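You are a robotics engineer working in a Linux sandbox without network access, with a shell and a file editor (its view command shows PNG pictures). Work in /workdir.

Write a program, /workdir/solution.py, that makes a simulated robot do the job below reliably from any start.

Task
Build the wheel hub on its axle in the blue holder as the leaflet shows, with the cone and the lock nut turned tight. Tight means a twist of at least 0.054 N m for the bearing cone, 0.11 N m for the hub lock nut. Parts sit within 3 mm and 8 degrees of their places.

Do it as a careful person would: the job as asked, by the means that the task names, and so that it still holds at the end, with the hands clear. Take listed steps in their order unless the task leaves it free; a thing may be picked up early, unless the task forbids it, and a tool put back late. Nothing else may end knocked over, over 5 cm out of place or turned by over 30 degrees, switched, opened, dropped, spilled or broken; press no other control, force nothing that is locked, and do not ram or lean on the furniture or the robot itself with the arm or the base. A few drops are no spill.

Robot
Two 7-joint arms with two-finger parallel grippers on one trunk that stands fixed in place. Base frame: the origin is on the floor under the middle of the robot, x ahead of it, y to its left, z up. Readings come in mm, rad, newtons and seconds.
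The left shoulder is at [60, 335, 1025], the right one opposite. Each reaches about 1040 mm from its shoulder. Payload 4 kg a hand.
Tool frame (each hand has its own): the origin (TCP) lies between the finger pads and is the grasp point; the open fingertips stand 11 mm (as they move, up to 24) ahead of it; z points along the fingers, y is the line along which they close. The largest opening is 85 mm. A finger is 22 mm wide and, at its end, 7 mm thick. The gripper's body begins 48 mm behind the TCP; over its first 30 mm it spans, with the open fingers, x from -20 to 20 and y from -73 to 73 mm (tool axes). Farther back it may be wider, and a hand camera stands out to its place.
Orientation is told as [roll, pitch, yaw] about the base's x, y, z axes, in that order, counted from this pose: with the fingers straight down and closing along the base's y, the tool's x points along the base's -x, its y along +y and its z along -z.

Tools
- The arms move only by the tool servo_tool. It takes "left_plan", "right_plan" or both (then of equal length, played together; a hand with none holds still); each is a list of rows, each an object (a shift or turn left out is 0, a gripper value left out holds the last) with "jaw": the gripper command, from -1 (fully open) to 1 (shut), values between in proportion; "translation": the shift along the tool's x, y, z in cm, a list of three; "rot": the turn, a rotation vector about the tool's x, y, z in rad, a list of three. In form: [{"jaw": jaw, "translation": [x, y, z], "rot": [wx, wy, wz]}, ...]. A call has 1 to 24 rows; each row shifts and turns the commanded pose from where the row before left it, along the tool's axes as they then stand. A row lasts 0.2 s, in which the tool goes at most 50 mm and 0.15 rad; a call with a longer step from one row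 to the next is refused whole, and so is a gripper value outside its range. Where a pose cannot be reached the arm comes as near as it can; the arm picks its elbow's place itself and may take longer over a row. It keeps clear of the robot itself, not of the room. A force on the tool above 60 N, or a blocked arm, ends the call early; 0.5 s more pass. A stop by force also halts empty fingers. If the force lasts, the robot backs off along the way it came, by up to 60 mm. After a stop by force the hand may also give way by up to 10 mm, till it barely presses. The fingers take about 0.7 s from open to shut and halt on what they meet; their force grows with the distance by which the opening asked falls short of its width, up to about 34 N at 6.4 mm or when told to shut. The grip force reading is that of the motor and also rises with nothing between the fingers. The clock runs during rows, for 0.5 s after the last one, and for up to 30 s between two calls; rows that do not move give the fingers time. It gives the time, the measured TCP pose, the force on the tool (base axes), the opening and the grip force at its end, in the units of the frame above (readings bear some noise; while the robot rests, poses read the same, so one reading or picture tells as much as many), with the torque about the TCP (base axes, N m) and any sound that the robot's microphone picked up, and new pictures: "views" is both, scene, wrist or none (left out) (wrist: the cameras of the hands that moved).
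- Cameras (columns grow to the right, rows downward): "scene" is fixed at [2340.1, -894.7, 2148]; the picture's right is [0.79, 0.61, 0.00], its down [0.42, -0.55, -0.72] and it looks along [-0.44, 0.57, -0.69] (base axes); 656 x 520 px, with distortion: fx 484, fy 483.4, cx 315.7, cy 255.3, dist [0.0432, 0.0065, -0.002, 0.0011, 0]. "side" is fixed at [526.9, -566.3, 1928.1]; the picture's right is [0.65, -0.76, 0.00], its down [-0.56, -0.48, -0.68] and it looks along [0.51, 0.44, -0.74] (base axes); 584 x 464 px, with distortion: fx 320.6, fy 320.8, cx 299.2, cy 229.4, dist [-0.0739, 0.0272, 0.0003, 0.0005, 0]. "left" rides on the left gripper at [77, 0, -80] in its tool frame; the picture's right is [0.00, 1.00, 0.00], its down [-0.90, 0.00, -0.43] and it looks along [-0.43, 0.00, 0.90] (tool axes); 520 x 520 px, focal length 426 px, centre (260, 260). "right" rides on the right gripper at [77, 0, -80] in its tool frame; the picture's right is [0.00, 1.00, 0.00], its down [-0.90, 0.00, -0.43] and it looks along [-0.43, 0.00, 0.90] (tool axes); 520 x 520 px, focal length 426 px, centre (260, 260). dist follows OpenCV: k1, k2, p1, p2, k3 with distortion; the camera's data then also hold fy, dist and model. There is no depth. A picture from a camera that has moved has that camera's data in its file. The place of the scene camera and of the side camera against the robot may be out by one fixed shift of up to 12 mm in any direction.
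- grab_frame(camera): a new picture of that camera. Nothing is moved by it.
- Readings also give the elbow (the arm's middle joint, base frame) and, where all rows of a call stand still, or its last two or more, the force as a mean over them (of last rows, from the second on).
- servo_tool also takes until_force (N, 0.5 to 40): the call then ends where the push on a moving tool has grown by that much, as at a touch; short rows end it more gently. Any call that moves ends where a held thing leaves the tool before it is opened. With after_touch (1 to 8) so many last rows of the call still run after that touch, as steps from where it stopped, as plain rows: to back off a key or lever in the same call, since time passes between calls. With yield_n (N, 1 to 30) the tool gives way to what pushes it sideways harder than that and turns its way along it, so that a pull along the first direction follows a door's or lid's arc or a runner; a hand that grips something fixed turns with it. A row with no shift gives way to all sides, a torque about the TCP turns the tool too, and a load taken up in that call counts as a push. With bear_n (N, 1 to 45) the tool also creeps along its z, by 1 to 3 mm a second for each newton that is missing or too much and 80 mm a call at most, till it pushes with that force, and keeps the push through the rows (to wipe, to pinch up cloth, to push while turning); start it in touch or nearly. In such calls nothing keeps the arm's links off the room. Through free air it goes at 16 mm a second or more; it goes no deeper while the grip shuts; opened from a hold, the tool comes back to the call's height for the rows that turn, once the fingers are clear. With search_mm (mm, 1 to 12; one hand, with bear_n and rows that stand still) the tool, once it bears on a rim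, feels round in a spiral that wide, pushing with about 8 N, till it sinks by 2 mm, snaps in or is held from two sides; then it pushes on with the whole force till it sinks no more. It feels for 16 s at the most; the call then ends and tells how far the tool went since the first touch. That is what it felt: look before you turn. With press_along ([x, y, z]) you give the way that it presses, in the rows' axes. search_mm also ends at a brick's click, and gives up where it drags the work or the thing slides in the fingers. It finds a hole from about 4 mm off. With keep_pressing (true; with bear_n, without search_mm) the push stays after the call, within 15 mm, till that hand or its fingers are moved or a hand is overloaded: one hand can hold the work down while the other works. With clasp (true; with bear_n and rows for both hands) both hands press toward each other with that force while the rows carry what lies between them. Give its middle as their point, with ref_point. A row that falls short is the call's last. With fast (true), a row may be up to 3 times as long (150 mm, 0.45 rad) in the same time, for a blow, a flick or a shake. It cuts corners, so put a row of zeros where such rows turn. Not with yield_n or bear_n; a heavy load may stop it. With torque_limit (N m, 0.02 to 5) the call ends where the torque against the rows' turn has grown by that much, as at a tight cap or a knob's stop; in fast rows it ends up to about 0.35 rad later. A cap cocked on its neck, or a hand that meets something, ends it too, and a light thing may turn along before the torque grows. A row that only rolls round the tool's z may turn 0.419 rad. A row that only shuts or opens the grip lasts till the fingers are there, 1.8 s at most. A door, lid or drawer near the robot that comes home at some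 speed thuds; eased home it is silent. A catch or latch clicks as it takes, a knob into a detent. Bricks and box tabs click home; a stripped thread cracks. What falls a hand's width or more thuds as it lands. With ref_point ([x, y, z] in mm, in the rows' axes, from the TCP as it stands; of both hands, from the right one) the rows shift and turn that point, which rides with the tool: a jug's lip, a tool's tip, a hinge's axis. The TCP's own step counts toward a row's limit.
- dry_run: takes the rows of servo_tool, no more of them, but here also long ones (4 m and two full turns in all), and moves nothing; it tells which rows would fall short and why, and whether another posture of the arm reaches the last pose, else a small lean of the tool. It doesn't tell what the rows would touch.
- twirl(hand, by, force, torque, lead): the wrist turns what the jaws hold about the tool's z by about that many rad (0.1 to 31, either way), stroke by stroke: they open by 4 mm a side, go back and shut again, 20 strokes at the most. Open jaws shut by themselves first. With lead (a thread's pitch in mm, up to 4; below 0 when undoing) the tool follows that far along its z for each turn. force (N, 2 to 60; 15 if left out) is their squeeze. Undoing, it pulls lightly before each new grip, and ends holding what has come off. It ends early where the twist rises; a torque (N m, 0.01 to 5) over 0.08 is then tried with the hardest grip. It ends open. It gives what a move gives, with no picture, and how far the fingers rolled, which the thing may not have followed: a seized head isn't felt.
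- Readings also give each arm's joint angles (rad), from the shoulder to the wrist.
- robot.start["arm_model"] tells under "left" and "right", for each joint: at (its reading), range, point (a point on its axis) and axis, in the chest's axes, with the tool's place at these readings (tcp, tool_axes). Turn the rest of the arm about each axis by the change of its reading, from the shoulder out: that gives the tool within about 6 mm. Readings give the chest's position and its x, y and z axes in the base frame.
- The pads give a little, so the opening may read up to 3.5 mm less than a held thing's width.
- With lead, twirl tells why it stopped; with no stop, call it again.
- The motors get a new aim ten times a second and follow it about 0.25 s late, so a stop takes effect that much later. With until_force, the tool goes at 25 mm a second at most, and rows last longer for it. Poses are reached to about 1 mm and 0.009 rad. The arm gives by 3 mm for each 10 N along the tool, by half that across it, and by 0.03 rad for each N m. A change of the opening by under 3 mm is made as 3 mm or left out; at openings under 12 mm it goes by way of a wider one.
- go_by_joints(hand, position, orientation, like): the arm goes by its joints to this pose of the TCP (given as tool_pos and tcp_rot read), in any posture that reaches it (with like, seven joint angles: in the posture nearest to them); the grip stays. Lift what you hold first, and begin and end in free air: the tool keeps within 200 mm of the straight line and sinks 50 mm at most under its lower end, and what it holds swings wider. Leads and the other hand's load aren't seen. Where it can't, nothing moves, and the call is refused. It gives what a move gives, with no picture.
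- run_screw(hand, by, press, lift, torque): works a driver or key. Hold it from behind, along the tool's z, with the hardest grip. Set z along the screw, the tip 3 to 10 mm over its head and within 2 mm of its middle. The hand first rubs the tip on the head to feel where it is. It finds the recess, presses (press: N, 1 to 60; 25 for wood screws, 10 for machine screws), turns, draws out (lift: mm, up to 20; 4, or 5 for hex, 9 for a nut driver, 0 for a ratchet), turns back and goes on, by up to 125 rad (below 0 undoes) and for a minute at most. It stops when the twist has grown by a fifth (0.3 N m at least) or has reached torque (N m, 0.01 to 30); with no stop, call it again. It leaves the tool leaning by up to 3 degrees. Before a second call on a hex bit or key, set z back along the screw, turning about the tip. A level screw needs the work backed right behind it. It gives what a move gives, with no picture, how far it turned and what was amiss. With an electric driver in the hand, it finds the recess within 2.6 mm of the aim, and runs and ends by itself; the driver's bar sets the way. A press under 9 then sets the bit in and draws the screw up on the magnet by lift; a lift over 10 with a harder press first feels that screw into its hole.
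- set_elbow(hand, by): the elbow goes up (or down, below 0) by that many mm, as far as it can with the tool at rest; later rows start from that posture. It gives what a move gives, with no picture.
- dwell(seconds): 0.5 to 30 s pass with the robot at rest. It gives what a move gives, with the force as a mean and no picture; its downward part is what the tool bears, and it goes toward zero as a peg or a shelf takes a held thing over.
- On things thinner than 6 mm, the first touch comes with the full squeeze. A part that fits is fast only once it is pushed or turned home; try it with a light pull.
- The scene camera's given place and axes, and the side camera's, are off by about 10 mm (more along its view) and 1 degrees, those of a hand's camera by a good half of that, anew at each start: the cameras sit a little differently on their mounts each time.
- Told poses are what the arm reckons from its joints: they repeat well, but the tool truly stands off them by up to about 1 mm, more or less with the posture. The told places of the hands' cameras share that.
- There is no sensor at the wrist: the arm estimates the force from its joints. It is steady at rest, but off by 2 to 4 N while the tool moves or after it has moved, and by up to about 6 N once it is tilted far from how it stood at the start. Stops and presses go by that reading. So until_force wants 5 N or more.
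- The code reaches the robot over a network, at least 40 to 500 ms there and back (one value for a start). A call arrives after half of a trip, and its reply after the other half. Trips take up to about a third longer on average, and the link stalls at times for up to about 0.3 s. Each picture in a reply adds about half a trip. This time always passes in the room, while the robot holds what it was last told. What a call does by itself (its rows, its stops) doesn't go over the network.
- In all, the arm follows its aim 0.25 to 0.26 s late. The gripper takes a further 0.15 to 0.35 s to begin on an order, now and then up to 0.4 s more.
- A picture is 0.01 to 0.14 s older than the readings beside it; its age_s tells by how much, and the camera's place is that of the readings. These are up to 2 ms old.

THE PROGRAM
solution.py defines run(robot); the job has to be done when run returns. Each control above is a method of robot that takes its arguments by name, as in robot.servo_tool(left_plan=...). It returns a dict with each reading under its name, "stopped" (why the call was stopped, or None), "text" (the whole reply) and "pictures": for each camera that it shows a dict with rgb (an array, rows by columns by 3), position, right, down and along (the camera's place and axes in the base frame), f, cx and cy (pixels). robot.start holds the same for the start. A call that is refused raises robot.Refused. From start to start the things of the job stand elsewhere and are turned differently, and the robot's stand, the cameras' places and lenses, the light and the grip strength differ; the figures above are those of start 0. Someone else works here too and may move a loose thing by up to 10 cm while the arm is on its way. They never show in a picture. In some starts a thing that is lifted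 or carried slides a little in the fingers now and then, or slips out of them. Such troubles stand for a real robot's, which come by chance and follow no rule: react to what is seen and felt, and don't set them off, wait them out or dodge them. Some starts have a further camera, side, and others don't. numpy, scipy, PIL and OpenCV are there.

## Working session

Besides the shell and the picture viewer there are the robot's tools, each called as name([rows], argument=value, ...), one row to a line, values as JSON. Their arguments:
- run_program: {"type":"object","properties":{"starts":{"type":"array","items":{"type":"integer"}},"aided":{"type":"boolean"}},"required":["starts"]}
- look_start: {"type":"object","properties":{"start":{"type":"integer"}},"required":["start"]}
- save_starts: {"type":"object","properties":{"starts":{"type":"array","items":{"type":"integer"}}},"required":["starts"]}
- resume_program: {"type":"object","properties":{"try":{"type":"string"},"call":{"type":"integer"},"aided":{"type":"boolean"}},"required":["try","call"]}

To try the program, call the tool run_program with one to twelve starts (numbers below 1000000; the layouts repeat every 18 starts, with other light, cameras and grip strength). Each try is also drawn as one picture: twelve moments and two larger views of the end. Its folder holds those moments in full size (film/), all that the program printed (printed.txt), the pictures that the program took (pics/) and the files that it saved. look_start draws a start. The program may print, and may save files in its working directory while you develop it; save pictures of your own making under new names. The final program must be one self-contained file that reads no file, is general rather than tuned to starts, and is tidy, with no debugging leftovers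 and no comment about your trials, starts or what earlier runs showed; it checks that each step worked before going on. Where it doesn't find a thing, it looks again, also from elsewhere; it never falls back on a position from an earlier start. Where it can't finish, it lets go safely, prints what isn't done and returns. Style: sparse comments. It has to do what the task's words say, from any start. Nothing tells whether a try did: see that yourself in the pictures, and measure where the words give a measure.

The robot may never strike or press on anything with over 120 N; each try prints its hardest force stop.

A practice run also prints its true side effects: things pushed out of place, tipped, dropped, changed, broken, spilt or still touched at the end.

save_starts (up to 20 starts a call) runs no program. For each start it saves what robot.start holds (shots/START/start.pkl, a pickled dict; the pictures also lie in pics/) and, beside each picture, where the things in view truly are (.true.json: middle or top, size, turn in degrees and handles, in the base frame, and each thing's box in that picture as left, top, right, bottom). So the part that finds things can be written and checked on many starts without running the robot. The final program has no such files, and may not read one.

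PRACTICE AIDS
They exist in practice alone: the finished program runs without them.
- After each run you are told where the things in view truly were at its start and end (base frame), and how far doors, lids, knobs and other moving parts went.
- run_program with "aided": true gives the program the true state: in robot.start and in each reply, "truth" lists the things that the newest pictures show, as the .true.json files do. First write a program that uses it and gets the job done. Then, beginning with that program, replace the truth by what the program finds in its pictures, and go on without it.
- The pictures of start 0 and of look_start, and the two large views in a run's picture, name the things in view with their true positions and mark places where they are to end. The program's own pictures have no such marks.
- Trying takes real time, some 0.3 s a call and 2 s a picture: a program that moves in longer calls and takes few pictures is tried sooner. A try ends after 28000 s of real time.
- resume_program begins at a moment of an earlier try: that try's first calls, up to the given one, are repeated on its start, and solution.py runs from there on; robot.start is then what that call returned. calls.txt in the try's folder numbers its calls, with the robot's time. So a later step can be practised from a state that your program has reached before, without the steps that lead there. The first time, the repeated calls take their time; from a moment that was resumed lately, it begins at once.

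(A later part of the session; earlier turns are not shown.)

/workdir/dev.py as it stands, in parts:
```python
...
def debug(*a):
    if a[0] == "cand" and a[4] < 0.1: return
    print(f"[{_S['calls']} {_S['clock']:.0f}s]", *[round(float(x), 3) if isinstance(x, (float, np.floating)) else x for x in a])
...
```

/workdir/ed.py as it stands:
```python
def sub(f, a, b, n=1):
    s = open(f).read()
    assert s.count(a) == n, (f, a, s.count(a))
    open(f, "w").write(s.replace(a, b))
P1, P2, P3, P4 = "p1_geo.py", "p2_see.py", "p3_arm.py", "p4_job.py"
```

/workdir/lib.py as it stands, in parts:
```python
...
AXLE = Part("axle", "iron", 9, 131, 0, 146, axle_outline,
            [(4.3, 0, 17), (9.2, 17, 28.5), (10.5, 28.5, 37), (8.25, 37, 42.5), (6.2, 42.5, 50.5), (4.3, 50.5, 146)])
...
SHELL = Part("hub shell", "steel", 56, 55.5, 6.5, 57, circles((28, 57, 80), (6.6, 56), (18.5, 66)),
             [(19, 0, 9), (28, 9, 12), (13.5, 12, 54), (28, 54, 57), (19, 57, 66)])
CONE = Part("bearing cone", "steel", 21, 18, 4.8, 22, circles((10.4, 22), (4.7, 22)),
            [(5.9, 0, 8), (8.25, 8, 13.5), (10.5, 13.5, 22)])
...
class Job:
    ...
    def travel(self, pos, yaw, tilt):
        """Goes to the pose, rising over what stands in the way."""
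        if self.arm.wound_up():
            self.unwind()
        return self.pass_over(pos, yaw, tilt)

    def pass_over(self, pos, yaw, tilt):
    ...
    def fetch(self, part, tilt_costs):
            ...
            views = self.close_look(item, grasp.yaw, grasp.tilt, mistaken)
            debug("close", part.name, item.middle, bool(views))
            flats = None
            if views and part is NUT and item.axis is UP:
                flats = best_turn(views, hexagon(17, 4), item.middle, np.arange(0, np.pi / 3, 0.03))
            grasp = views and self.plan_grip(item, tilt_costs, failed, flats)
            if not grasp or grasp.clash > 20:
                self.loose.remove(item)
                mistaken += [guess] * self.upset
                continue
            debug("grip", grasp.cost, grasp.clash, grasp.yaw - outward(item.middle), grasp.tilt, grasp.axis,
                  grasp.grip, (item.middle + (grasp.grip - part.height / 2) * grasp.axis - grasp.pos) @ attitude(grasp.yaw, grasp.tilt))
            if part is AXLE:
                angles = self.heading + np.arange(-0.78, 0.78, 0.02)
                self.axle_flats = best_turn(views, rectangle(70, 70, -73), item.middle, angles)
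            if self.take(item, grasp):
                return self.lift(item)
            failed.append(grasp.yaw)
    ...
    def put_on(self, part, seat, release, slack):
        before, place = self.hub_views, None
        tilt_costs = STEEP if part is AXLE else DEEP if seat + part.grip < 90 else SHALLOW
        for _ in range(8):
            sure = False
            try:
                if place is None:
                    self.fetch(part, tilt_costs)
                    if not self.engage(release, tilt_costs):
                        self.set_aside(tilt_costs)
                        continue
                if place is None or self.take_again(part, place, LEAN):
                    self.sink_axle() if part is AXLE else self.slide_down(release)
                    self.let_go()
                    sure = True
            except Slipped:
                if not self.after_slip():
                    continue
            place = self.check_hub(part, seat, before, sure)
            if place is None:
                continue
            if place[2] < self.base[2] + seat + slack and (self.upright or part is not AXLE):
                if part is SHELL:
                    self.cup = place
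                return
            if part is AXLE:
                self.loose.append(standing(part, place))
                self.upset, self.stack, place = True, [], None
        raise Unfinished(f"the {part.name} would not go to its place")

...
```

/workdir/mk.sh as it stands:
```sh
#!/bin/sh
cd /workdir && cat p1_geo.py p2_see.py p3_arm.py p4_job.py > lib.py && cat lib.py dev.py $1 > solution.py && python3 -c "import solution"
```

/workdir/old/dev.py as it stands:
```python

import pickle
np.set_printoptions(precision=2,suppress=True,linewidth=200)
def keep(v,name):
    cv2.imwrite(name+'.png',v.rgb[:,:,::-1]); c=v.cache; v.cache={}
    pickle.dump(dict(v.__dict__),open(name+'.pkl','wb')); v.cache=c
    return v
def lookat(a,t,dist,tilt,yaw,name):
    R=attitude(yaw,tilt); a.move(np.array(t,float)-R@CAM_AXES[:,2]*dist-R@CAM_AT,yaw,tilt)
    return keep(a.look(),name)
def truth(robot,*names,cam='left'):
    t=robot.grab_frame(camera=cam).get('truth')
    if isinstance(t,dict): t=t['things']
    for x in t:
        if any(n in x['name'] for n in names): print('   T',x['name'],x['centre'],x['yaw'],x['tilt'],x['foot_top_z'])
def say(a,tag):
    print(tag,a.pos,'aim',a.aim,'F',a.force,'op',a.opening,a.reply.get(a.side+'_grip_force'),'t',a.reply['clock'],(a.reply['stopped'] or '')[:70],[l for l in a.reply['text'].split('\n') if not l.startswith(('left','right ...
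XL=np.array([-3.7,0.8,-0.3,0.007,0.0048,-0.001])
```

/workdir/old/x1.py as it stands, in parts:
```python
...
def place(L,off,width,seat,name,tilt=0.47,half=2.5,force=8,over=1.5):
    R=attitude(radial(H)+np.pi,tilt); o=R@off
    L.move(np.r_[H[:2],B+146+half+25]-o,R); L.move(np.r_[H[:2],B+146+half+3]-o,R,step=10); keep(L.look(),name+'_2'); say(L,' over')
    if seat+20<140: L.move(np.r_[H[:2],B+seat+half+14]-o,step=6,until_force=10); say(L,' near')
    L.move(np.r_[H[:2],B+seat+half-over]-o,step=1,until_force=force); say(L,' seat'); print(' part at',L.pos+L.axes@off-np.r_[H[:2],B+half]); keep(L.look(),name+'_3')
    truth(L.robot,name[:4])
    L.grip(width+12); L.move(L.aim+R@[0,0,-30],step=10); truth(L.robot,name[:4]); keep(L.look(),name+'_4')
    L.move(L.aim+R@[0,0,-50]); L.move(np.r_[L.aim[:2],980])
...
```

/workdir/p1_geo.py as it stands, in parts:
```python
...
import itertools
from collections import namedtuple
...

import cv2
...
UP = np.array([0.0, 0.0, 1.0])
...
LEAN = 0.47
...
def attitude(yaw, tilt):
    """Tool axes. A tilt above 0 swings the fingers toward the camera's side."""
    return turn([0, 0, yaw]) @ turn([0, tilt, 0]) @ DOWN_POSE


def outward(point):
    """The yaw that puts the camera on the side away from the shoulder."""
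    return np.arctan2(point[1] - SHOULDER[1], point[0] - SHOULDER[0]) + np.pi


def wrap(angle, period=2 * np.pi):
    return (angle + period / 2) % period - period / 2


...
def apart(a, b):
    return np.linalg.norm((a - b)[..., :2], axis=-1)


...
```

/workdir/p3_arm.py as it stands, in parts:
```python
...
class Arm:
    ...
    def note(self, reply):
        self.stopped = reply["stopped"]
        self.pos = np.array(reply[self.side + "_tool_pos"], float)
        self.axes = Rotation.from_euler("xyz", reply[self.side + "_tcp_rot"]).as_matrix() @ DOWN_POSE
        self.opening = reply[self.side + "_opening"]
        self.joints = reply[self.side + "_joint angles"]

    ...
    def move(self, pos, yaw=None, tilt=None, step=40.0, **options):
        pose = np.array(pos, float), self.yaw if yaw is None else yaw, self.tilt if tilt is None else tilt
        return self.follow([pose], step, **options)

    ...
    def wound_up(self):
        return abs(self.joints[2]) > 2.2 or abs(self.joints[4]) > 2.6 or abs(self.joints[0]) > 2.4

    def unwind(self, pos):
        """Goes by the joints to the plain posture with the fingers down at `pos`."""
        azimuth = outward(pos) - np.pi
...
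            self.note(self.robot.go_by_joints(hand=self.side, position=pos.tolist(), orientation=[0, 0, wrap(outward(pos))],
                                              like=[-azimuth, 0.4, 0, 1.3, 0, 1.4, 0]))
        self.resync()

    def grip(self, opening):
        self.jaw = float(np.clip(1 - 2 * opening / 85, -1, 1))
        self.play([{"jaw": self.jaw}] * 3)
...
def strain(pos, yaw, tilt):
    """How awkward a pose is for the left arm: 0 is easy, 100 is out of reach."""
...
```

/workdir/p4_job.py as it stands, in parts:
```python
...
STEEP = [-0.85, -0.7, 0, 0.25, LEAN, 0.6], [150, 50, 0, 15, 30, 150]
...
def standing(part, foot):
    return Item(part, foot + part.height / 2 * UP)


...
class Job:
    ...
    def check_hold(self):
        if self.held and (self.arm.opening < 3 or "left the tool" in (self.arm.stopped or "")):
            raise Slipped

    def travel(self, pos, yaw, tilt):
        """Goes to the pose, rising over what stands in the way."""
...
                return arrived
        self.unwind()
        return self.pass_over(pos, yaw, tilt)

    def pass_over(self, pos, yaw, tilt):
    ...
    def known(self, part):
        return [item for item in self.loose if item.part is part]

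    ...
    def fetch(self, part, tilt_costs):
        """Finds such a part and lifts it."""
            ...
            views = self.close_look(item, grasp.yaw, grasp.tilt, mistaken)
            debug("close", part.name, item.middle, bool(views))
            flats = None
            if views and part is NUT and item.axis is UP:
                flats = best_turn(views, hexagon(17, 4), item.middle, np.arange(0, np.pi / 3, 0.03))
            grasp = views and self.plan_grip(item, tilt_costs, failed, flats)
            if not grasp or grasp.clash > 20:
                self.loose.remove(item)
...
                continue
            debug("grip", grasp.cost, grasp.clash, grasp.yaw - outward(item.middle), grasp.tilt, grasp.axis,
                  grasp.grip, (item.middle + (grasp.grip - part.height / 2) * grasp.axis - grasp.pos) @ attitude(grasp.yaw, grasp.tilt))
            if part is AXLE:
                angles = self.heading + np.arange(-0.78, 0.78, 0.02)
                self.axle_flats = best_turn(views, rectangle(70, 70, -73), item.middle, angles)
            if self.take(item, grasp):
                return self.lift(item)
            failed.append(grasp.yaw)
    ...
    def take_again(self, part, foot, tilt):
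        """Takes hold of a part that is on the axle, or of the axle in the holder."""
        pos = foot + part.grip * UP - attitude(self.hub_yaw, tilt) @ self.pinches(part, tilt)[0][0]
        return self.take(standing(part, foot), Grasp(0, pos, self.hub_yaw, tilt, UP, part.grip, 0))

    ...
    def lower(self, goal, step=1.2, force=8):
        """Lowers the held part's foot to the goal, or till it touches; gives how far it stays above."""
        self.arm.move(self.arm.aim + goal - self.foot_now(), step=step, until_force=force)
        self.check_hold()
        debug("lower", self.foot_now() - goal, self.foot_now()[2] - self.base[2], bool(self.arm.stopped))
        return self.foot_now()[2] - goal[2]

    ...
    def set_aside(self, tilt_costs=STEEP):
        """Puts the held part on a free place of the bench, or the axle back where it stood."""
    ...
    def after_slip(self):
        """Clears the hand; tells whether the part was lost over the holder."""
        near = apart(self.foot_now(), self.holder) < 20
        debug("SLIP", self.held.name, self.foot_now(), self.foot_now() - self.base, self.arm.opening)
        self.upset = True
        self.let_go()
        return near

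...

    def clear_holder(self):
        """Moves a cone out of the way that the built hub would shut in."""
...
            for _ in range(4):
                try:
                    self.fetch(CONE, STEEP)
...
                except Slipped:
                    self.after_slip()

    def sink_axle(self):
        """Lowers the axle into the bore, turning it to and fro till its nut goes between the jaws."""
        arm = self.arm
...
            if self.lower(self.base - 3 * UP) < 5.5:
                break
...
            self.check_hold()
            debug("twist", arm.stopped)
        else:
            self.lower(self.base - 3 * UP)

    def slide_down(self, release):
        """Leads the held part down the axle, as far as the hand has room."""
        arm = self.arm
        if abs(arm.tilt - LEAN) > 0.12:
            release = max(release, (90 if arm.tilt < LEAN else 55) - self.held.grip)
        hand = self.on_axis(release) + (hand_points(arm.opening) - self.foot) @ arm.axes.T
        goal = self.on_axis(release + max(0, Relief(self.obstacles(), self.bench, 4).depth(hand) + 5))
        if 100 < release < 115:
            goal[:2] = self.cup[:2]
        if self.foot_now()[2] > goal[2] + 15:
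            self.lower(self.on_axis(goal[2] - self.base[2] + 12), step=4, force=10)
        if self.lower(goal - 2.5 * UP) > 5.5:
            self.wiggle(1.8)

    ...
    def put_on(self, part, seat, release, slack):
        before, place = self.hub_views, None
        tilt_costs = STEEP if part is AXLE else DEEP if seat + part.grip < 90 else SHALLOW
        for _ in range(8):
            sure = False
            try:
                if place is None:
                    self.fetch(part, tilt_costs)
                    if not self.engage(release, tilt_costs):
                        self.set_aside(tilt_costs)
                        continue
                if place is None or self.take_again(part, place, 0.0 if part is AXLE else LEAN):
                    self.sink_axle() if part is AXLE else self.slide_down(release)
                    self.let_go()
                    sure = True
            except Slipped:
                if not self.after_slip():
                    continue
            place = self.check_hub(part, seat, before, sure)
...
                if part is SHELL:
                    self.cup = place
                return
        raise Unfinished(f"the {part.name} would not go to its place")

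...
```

```bash
cd /workdir && python3 - <<'EOF'
from ed import *
s = open(P4).read()
a, b = s.index("    def clear_holder("), s.index("    def slide_down(")
s = s[:a] + '''    def clear_holder(self):
        """Moves a cone out of the way that the built hub would shut in."""
        if any(apart(item.middle, self.holder) < 75 for item in self.known(CONE)):
            for _ in range(4):
                try:
                    self.fetch(CONE, STEEP)
                    return self.set_aside()
                except Slipped:
                    self.after_slip()

    def sink_axle(self):
        """Lowers the axle into the bore, turning it to and fro till its nut goes between the jaws."""
        arm = self.arm
        for yaw in arm.yaw + 0.08 * np.array([2, -2, -4, 4, 6, -6, -7, -5, -3, -1, 1, 3, 5, 7, 0]):
            if self.lower(self.base - 3 * UP) < 5.5:
                break
            arm.move(arm.aim + 3.5 * UP, step=3)
            pos = arm.aim + (arm.aim_axes - attitude(yaw, arm.tilt)) @ self.foot
            arm.move(pos, yaw, torque_limit=0.15 + 0.3 * abs(arm.tilt))
            self.check_hold()
            debug("twist", arm.stopped)
        else:
            self.lower(self.base - 3 * UP)

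''' + s[b:]
open(P4, "w").write(s)
sub(P4, '''            if place is None:
                continue
            if place[2] < self.base[2] + seat + slack and (self.upright or part is not AXLE):
                if part is SHELL:
                    self.cup = place
                return
            if part is AXLE:
                self.loose.append(standing(part, place))
                self.upset, self.stack, place = True, [], None
''', '''            if place is not None and place[2] < self.base[2] + seat + slack and (self.upright or part is not AXLE):
                if part is SHELL:
                    self.cup = place
                return
''')
sub(P4, "self.take_again(part, place, LEAN):", "self.take_again(part, place, 0.0 if part is AXLE else LEAN):")
sub(P4, "                mistaken += [guess] * self.upset\n", "                mistaken = mistaken[-3:] + [guess] * self.upset\n")
sub(P4, '''        if self.arm.wound_up():
            self.unwind()
        return self.pass_over(pos, yaw, tilt)
''', '''        if not self.arm.wound_up():
            arrived = self.pass_over(pos, yaw, tilt)
            if self.arm.stopped or np.linalg.norm(self.arm.pos - pos) < 40 or strain(pos, yaw, tilt) > 50:
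                return arrived
        self.unwind()
        return self.pass_over(pos, yaw, tilt)
''')
EOF
cat > rel.py <<'EOF'
# builds the release file: lib.py without the debug statements
import ast, sys
src = "".join(open(f).read() for f in ("p1_geo.py", "p2_see.py", "p3_arm.py", "p4_job.py"))
drop = set()
for n in ast.walk(ast.parse(src)):
    if isinstance(n, ast.Expr) and isinstance(n.value, ast.Call) and getattr(n.value.func, "id", "") == "debug":
        drop |= set(range(n.lineno, n.end_lineno + 1))
out = "".join(l for i, l in enumerate(src.splitlines(True), 1) if i not in drop)
assert "debug" not in out
compile(out, "solution.py", "exec")
open(sys.argv[1] if len(sys.argv) > 1 else "solution.py", "w").write(out)
print(len(out.splitlines()), "lines; longest", max(map(len, out.splitlines())))
EOF
python3 - <<'EOF'
from ed import *
sub(P3, '''        try:
            self.note(self.robot.go_by_joints(hand=self.side, position=pos.tolist(), orientation=[0, 0, wrap(outward(pos))],
                                              like=[-azimuth, 0.4, 0, 1.3, 0, 1.4, 0]))
        except self.robot.Refused as refusal:
            debug("REFUSED", refusal)
''', '''        with suppress(self.robot.Refused):
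            self.note(self.robot.go_by_joints(hand=self.side, position=pos.tolist(), orientation=[0, 0, wrap(outward(pos))],
                                              like=[-azimuth, 0.4, 0, 1.3, 0, 1.4, 0]))
''')
sub(P1, "from collections import namedtuple\n", "from collections import namedtuple\nfrom contextlib import suppress\n")
EOF
python3 rel.py && python3 -c "import solution" && cp solution.py old/rel_v31.py
```

```text
1254 lines; longest 128
```

run_program(starts=[1008,1009,1010,1011,1016,1018], aided=false)

```text
start 1008: the program ran to its end; ended at 1232 s after 503 calls; force stops 0; side effects: none; picture: runs/031_start1008/film.png
truly, at the start (base frame, mm): hub axle middle [568.0, 239.0, 833.0], turned -70.0 degrees; dust ring middle [590.0, -45.0, 770.0], turned -99.0 degrees; ball cage middle [639.0, -52.0, 771.0], turned -99.0 degrees; hub shell middle [781.0, 88.0, 783.0], turned 153.0 degrees; ball cage middle [632.0, -102.0, 771.0], turned -99.0 degrees; dust ring middle [582.0, -94.0, 770.0], turned -99.0 degrees; brass spacer middle [575.0, -144.0, 770.0], turned -99.0 degrees; bearing cone middle [711.0, -57.0, 771.0], turned -50.0 degrees; hub lock nut middle [624.0, -151.0, 772.0], turned -99.0 degrees; axle block middle [568.0, 239.0, 764.0], turned -70.0 degrees; hub parts board middle [632.0, -102.0, 762.0], turned -99.0 degrees; hand brush middle [750.0, -350.0, 789.0], turned 5.0 degrees
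truly, at the end (base frame, mm): hub axle middle [666.0, 80.0, 850.0], turned 85.0 degrees; dust ring middle [666.0, 79.0, 883.0], turned -86.0 degrees; hub shell middle [665.0, 80.0, 850.0], turned 155.0 degrees; brass spacer middle [666.0, 80.0, 897.0], turned -44.0 degrees; bearing cone middle [666.0, 80.0, 883.0], turned 162.0 degrees; hub lock nut middle [666.0, 80.0, 903.0], turned -73.0 degrees; axle block middle [568.0, 239.0, 764.0], turned -70.0 degrees; hub parts board middle [631.0, -102.0, 762.0], turned -99.0 degrees; leaflet middle [682.0, 528.0, 883.0], turned -78.0 degrees
The hub is built, with the cone and the lock nut tight.

start 1009: the program ran to its end; ended at 1116 s after 425 calls; force stops 0; side effects: none; picture: runs/031_start1009/film.png
truly, at the start (base frame, mm): hub axle middle [299.0, 519.0, 833.0], turned -38.0 degrees; dust ring middle [589.0, 417.0, 770.0], turned -59.0 degrees; ball cage middle [632.0, 442.0, 771.0], turned -59.0 degrees; hub shell middle [490.0, 611.0, 783.0], turned -67.0 degrees; ball cage middle [658.0, 400.0, 771.0], turned -59.0 degrees; dust ring middle [615.0, 374.0, 770.0], turned -59.0 degrees; brass spacer middle [641.0, 331.0, 770.0], turned -59.0 degrees; bearing cone middle [369.0, 566.0, 761.0], turned -23.0 degrees; hub lock nut middle [684.0, 357.0, 772.0], turned -59.0 degrees; axle block middle [299.0, 519.0, 764.0], turned -38.0 degrees; hub parts board middle [658.0, 400.0, 762.0], turned -59.0 degrees
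truly, at the end (base frame, mm): hub axle middle [449.0, 492.0, 850.0], turned -50.0 degrees; dust ring middle [449.0, 491.0, 883.0], turned -56.0 degrees; hub shell middle [449.0, 491.0, 850.0], turned -99.0 degrees; brass spacer middle [449.0, 492.0, 897.0], turned -37.0 degrees; bearing cone middle [449.0, 492.0, 883.0], turned 109.0 degrees; hub lock nut middle [449.0, 492.0, 903.0], turned -120.0 degrees; axle block middle [299.0, 519.0, 764.0], turned -38.0 degrees; leaflet middle [183.0, 831.0, 883.0], turned -37.0 degrees; hub parts board middle [658.0, 400.0, 762.0], turned -59.0 degrees
The hub is built, with the cone and the lock nut tight.

start 1010: the program ran to its end; ended at 954 s after 364 calls; force stops 0; side effects: none; picture: runs/031_start1010/film.png
truly, at the start (base frame, mm): hub axle middle [598.0, 262.0, 833.0], turned -124.0 degrees; dust ring middle [633.0, -34.0, 770.0], turned -88.0 degrees; ball cage middle [683.0, -33.0, 771.0], turned -88.0 degrees; hub shell middle [769.0, 193.0, 783.0], turned 165.0 degrees; ball cage middle [684.0, -83.0, 771.0], turned -88.0 degrees; dust ring middle [634.0, -84.0, 770.0], turned -88.0 degrees; brass spacer middle [636.0, -134.0, 770.0], turned -88.0 degrees; bearing cone middle [681.0, 254.0, 761.0], turned 157.0 degrees; hub lock nut middle [686.0, -133.0, 772.0], turned -88.0 degrees; axle block middle [598.0, 262.0, 764.0], turned -124.0 degrees; hub parts board middle [684.0, -83.0, 762.0], turned -88.0 degrees; hand brush middle [750.0, -300.0, 789.0], turned 5.0 degrees
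truly, at the end (base frame, mm): hub axle middle [666.0, 130.0, 850.0], turned -155.0 degrees; dust ring middle [666.0, 130.0, 883.0], turned -67.0 degrees; hub shell middle [665.0, 130.0, 850.0], turned 141.0 degrees; dust ring middle [666.0, 130.0, 816.0], turned -52.0 degrees; brass spacer middle [666.0, 129.0, 897.0], turned -69.0 degrees; bearing cone middle [666.0, 130.0, 883.0], turned 168.0 degrees; hub lock nut middle [666.0, 130.0, 903.0], turned -67.0 degrees; axle block middle [598.0, 262.0, 764.0], turned -124.0 degrees; hub parts board middle [684.0, -83.0, 762.0], turned -88.0 degrees
The hub is built, with the cone and the lock nut tight.

start 1011: the program ran to its end; ended at 944 s after 361 calls; force stops 0; side effects: none; picture: runs/031_start1011/film.png
truly, at the start (base frame, mm): hub axle middle [586.0, 219.0, 833.0], turned -96.0 degrees; dust ring middle [618.0, -77.0, 770.0], turned -102.0 degrees; ball cage middle [667.0, -88.0, 771.0], turned -102.0 degrees; hub shell middle [563.0, 127.0, 783.0], turned 154.0 degrees; ball cage middle [656.0, -137.0, 771.0], turned -102.0 degrees; dust ring middle [607.0, -126.0, 770.0], turned -102.0 degrees; brass spacer middle [597.0, -175.0, 770.0], turned -102.0 degrees; bearing cone middle [560.0, 26.0, 761.0], turned 83.0 degrees; hub lock nut middle [646.0, -186.0, 772.0], turned -102.0 degrees; hand brush middle [750.0, -350.0, 789.0], turned 5.0 degrees; hub parts board middle [656.0, -137.0, 762.0], turned -102.0 degrees; axle block middle [586.0, 219.0, 764.0], turned -96.0 degrees; dustpan middle [720.0, -630.0, 782.0], turned 0.0 degrees
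truly, at the end (base frame, mm): hub axle middle [665.0, 80.0, 850.0], turned -94.0 degrees; dust ring middle [665.0, 80.0, 883.0], turned -80.0 degrees; hub shell middle [666.0, 80.0, 850.0], turned -179.0 degrees; dust ring middle [666.0, 80.0, 816.0], turned -65.0 degrees; brass spacer middle [665.0, 80.0, 897.0], turned -68.0 degrees; bearing cone middle [665.0, 80.0, 883.0], turned 121.0 degrees; hub lock nut middle [665.0, 80.0, 903.0], turned -125.0 degrees; axle block middle [586.0, 219.0, 764.0], turned -96.0 degrees; hub parts board middle [656.0, -137.0, 762.0], turned -102.0 degrees; leaflet middle [688.0, 522.0, 883.0], turned -77.0 degrees
The hub is built, with the cone and the lock nut tight.

start 1016: the program ran to its end; ended at 1032 s after 359 calls; force stops 0; side effects: none; picture: runs/031_start1016/film.png
truly, at the start (base frame, mm): hub axle middle [604.0, 246.0, 833.0], turned -67.0 degrees; dust ring middle [670.0, -48.0, 770.0], turned -121.0 degrees; ball cage middle [712.0, -74.0, 771.0], turned -121.0 degrees; hub shell middle [777.0, 120.0, 783.0], turned -164.0 degrees; ball cage middle [686.0, -116.0, 771.0], turned -121.0 degrees; dust ring middle [644.0, -90.0, 770.0], turned -121.0 degrees; brass spacer middle [618.0, -133.0, 770.0], turned -121.0 degrees; bearing cone middle [696.0, -193.0, 771.0], turned -153.0 degrees; hub lock nut middle [660.0, -159.0, 772.0], turned -121.0 degrees; axle block middle [604.0, 246.0, 764.0], turned -67.0 degrees
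truly, at the end (base frame, mm): hub axle middle [665.0, 80.0, 850.0], turned -95.0 degrees; dust ring middle [665.0, 80.0, 883.0], turned -158.0 degrees; ball cage middle [665.0, 80.0, 876.0], turned -127.0 degrees; hub shell middle [665.0, 79.0, 850.0], turned 173.0 degrees; ball cage middle [665.0, 80.0, 823.0], turned -73.0 degrees; dust ring middle [665.0, 80.0, 816.0], turned -97.0 degrees; brass spacer middle [665.0, 80.0, 897.0], turned -107.0 degrees; bearing cone middle [665.0, 80.0, 883.0], turned 49.0 degrees; hub lock nut middle [665.0, 80.0, 903.0], turned -125.0 degrees; axle block middle [604.0, 246.0, 764.0], turned -67.0 degrees; hub parts board middle [686.0, -116.0, 762.0], turned -121.0 degrees
The hub is built, with the cone and the lock nut tight.

start 1018: the program ran to its end; ended at 1136 s after 393 calls; force stops 0; side effects: none; picture: runs/031_start1018/film.png
truly, at the start (base frame, mm): hub axle middle [644.0, 255.0, 833.0], turned -79.0 degrees; dust ring middle [676.0, -72.0, 770.0], turned -72.0 degrees; hub shell middle [565.0, 7.0, 783.0], turned 16.0 degrees; ball cage middle [740.0, -103.0, 771.0], turned -72.0 degrees; dust ring middle [692.0, -119.0, 770.0], turned -72.0 degrees; brass spacer middle [708.0, -166.0, 770.0], turned -72.0 degrees; bearing cone middle [604.0, -83.0, 761.0], turned 109.0 degrees; hub lock nut middle [755.0, -151.0, 772.0], turned -72.0 degrees; hand brush middle [750.0, -350.0, 789.0], turned 5.0 degrees; hub parts board middle [740.0, -103.0, 762.0], turned -72.0 degrees; axle block middle [644.0, 255.0, 764.0], turned -79.0 degrees
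truly, at the end (base frame, mm): hub axle middle [665.0, 80.0, 850.0], turned -95.0 degrees; hub shell middle [665.0, 80.0, 850.0], turned 38.0 degrees; dust ring middle [665.0, 80.0, 883.0], turned -82.0 degrees; brass spacer middle [665.0, 80.0, 897.0], turned -41.0 degrees; bearing cone middle [665.0, 80.0, 883.0], turned 137.0 degrees; hub lock nut middle [665.0, 80.0, 903.0], turned -80.0 degrees; axle block middle [644.0, 255.0, 764.0], turned -79.0 degrees; hub parts board middle [740.0, -103.0, 762.0], turned -71.0 degrees
The hub is built, with the cone and the lock nut tight.
```

View /workdir/runs/031_start1008/film.png

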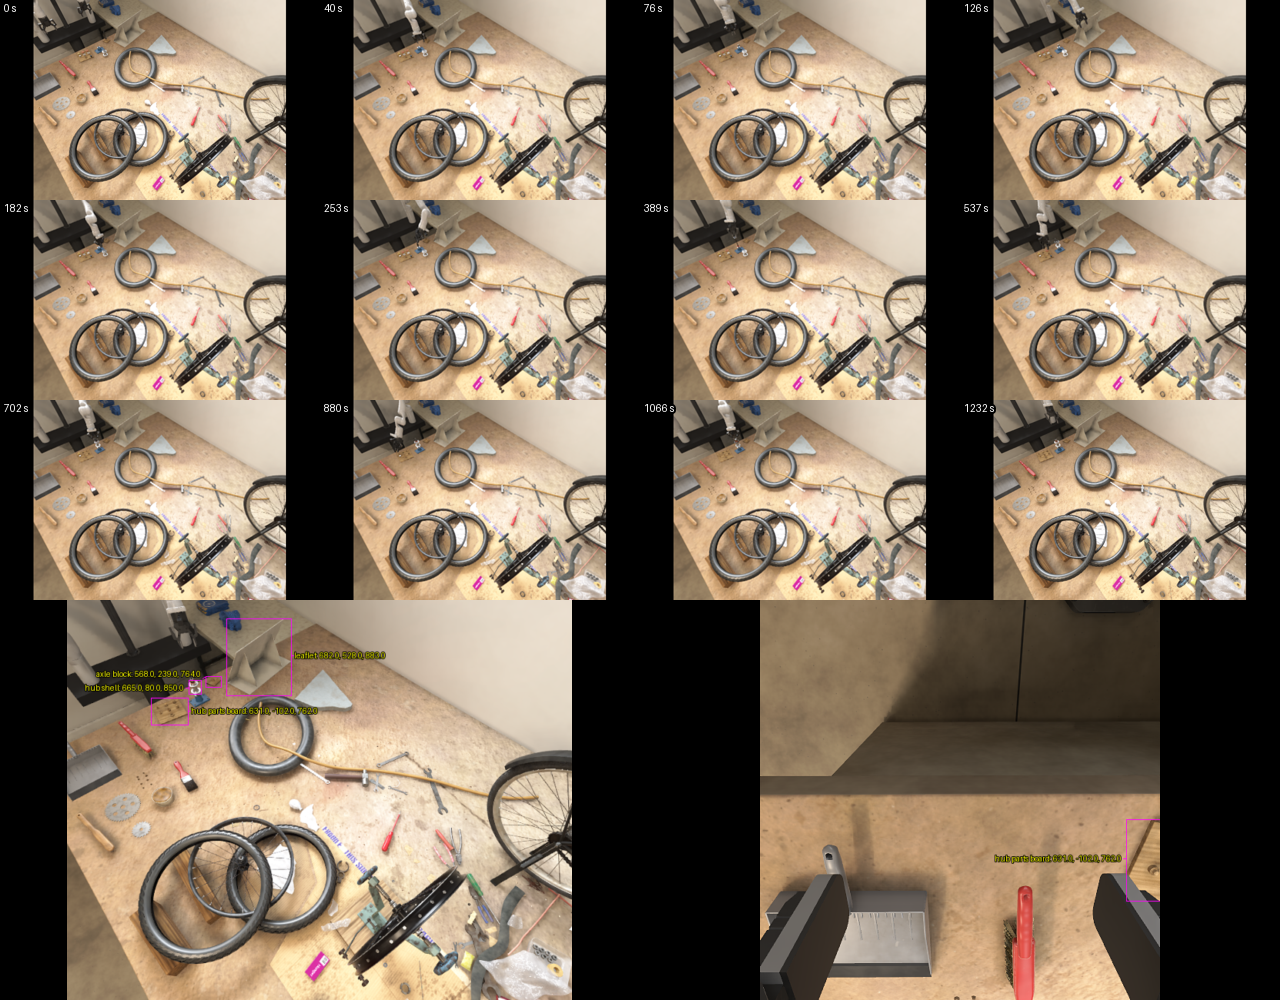

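```bash
cd /workdir; head -5 runs/031_start1008/calls.txt | cut -c1-250; for r in runs/031_*; do echo $r; grep -c . $r/calls.txt; grep -i "left the tool\|thud\|crack\|refus" $r/calls.txt | cut -c1-200; grep -i twirl $r/calls.txt | cut -c1-220; done; df -h /workdir | tail -1; du -sh runs
```

```text
1 2.2 s servo_tool
2 3.4 s servo_tool
3 5.5 s servo_tool
4 5.6 s grab_frame
5 8.2 s servo_tool
runs/031_start1008
503
376 701.5 s twirl
378 735.1 s twirl
381 769.5 s twirl
387 807.5 s twirl
389 834.6 s twirl
393 849.6 s twirl
458 990.1 s twirl
464 1028.0 s twirl
470 1066.3 s twirl
472 1099.4 s twirl
478 1137.3 s twirl
484 1173.8 s twirl
490 1203.2 s twirl
496 1221.1 s twirl
runs/031_start1009
425
284 557.0 s twirl
290 594.9 s twirl
296 632.8 s twirl
298 666.0 s twirl
301 704.7 s twirl
307 722.9 s twirl
382 878.7 s twirl
388 917.3 s twirl
390 950.6 s twirl
396 988.9 s twirl
400 1024.7 s twirl
406 1063.1 s twirl
412 1084.7 s twirl
418 1102.8 s twirl
runs/031_start1010
364
246 446.6 s twirl
252 484.7 s twirl
254 518.0 s twirl
258 554.4 s twirl
260 567.5 s twirl
262 582.3 s twirl
329 725.5 s twirl
332 759.7 s twirl
334 792.9 s twirl
337 827.9 s twirl
339 861.1 s twirl
345 897.0 s twirl
351 925.3 s twirl
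357 942.8 s twirl
runs/031_start1011
361
243 446.2 s twirl
245 480.1 s twirl
251 518.4 s twirl
254 552.8 s twirl
258 568.8 s twirl
264 586.6 s twirl
330 731.2 s twirl
336 769.9 s twirl
342 808.8 s twirl
344 842.0 s twirl
350 880.0 s twirl
352 911.3 s twirl
354 933.4 s twirl
runs/031_start1016
359
248 509.1 s twirl
254 548.1 s twirl
259 586.7 s twirl
261 620.3 s twirl
263 647.7 s twirl
265 661.1 s twirl
327 811.0 s twirl
331 847.0 s twirl
334 882.0 s twirl
339 920.0 s twirl
343 956.3 s twirl
347 990.5 s twirl
352 1019.6 s twirl
runs/031_start1018
393
270 581.1 s twirl
272 614.9 s twirl
278 654.4 s twirl
284 694.9 s twirl
290 714.3 s twirl
296 733.2 s twirl
362 896.6 s twirl
364 930.0 s twirl
369 968.3 s twirl
371 1001.8 s twirl
377 1041.3 s twirl
382 1095.7 s twirl
384 1110.1 s twirl
386 1123.2 s twirl
/dev/vda        252G  5.0G   77G   7% /
3.5G	runs
```

```bash
cd /workdir && ls runs/031_start1008 runs/031_start1008/pics | head -20; cat > cs.py <<'EOF'
# contact sheet of a run's wrist pictures
import sys, glob, cv2, numpy as np, re
run, out = sys.argv[1:3]
lo, hi = (int(x) for x in sys.argv[3:5]) if len(sys.argv) > 4 else (0, 9999)
size = int(sys.argv[5]) if len(sys.argv) > 5 else 150
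fs = [f for f in sorted(glob.glob(run + "/pics/*left*.png"))][lo:hi]
ims = []
for i, f in enumerate(fs):
    im = cv2.resize(cv2.imread(f), (size, size), interpolation=cv2.INTER_AREA)
    cv2.putText(im, f"{i+lo}:{f.split('/')[-1][:3]}", (2, 12), 0, 0.42, (0, 255, 255), 1); ims.append(im)
n = 1650 // size
ims += [np.zeros_like(ims[0])] * (-len(ims) % n)
cv2.imwrite(out, np.vstack([np.hstack(ims[i:i + n]) for i in range(0, len(ims), n)]))
print(len(fs))
EOF
python3 cs.py runs/031_start1008 v/cs.png
```

```text
runs/031_start1008:
calls.txt
film
film.png
pics
printed.txt
solution.py

runs/031_start1008/pics:
000_left.json
000_left.png
000_right.json
000_right.png
000_scene.json
000_scene.png
000_side.json
000_side.png
005_left.json
005_left.png
007_left.json
103
```

View /workdir/v/cs.png

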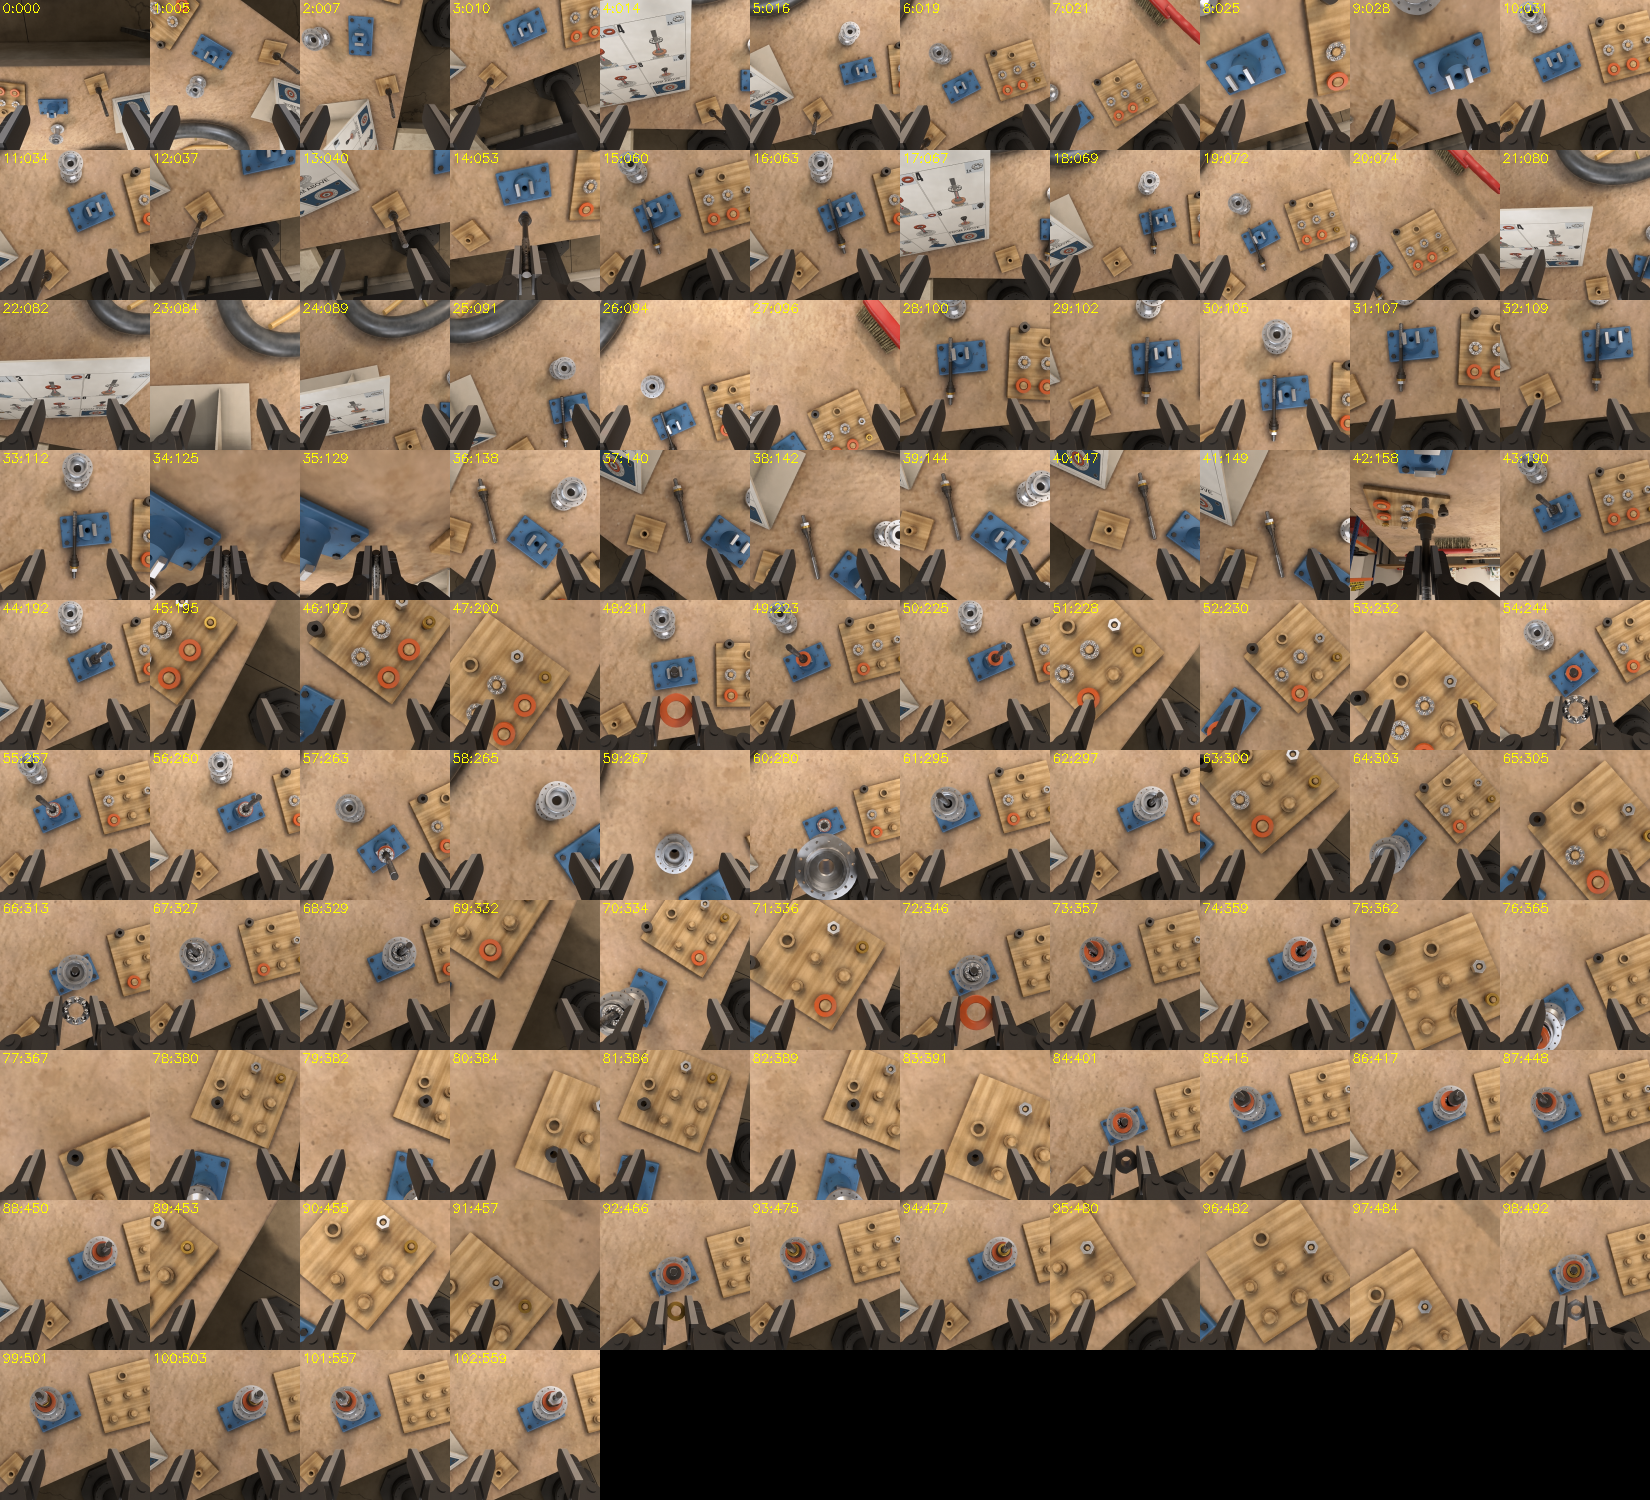

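```bash
cd /workdir && ./mk.sh && echo built; sed -n 40,56p runs/031_start1008/calls.txt | tr '\n' ';'
```

```text
built
40 67.1 s servo_tool;41 70.1 s servo_tool;42 70.2 s grab_frame;43 72.9 s servo_tool;44 74.5 s servo_tool;45 76.1 s servo_tool;46 77.8 s servo_tool;47 80.3 s servo_tool;48 80.4 s grab_frame;49 82.7 s servo_tool;50 82.7 s grab_frame;51 84.6 s servo_tool;52 87.8 s servo_tool;53 87.8 s grab_frame;54 90.7 s servo_tool;55 90.8 s grab_frame;56 93.6 s servo_tool;
```

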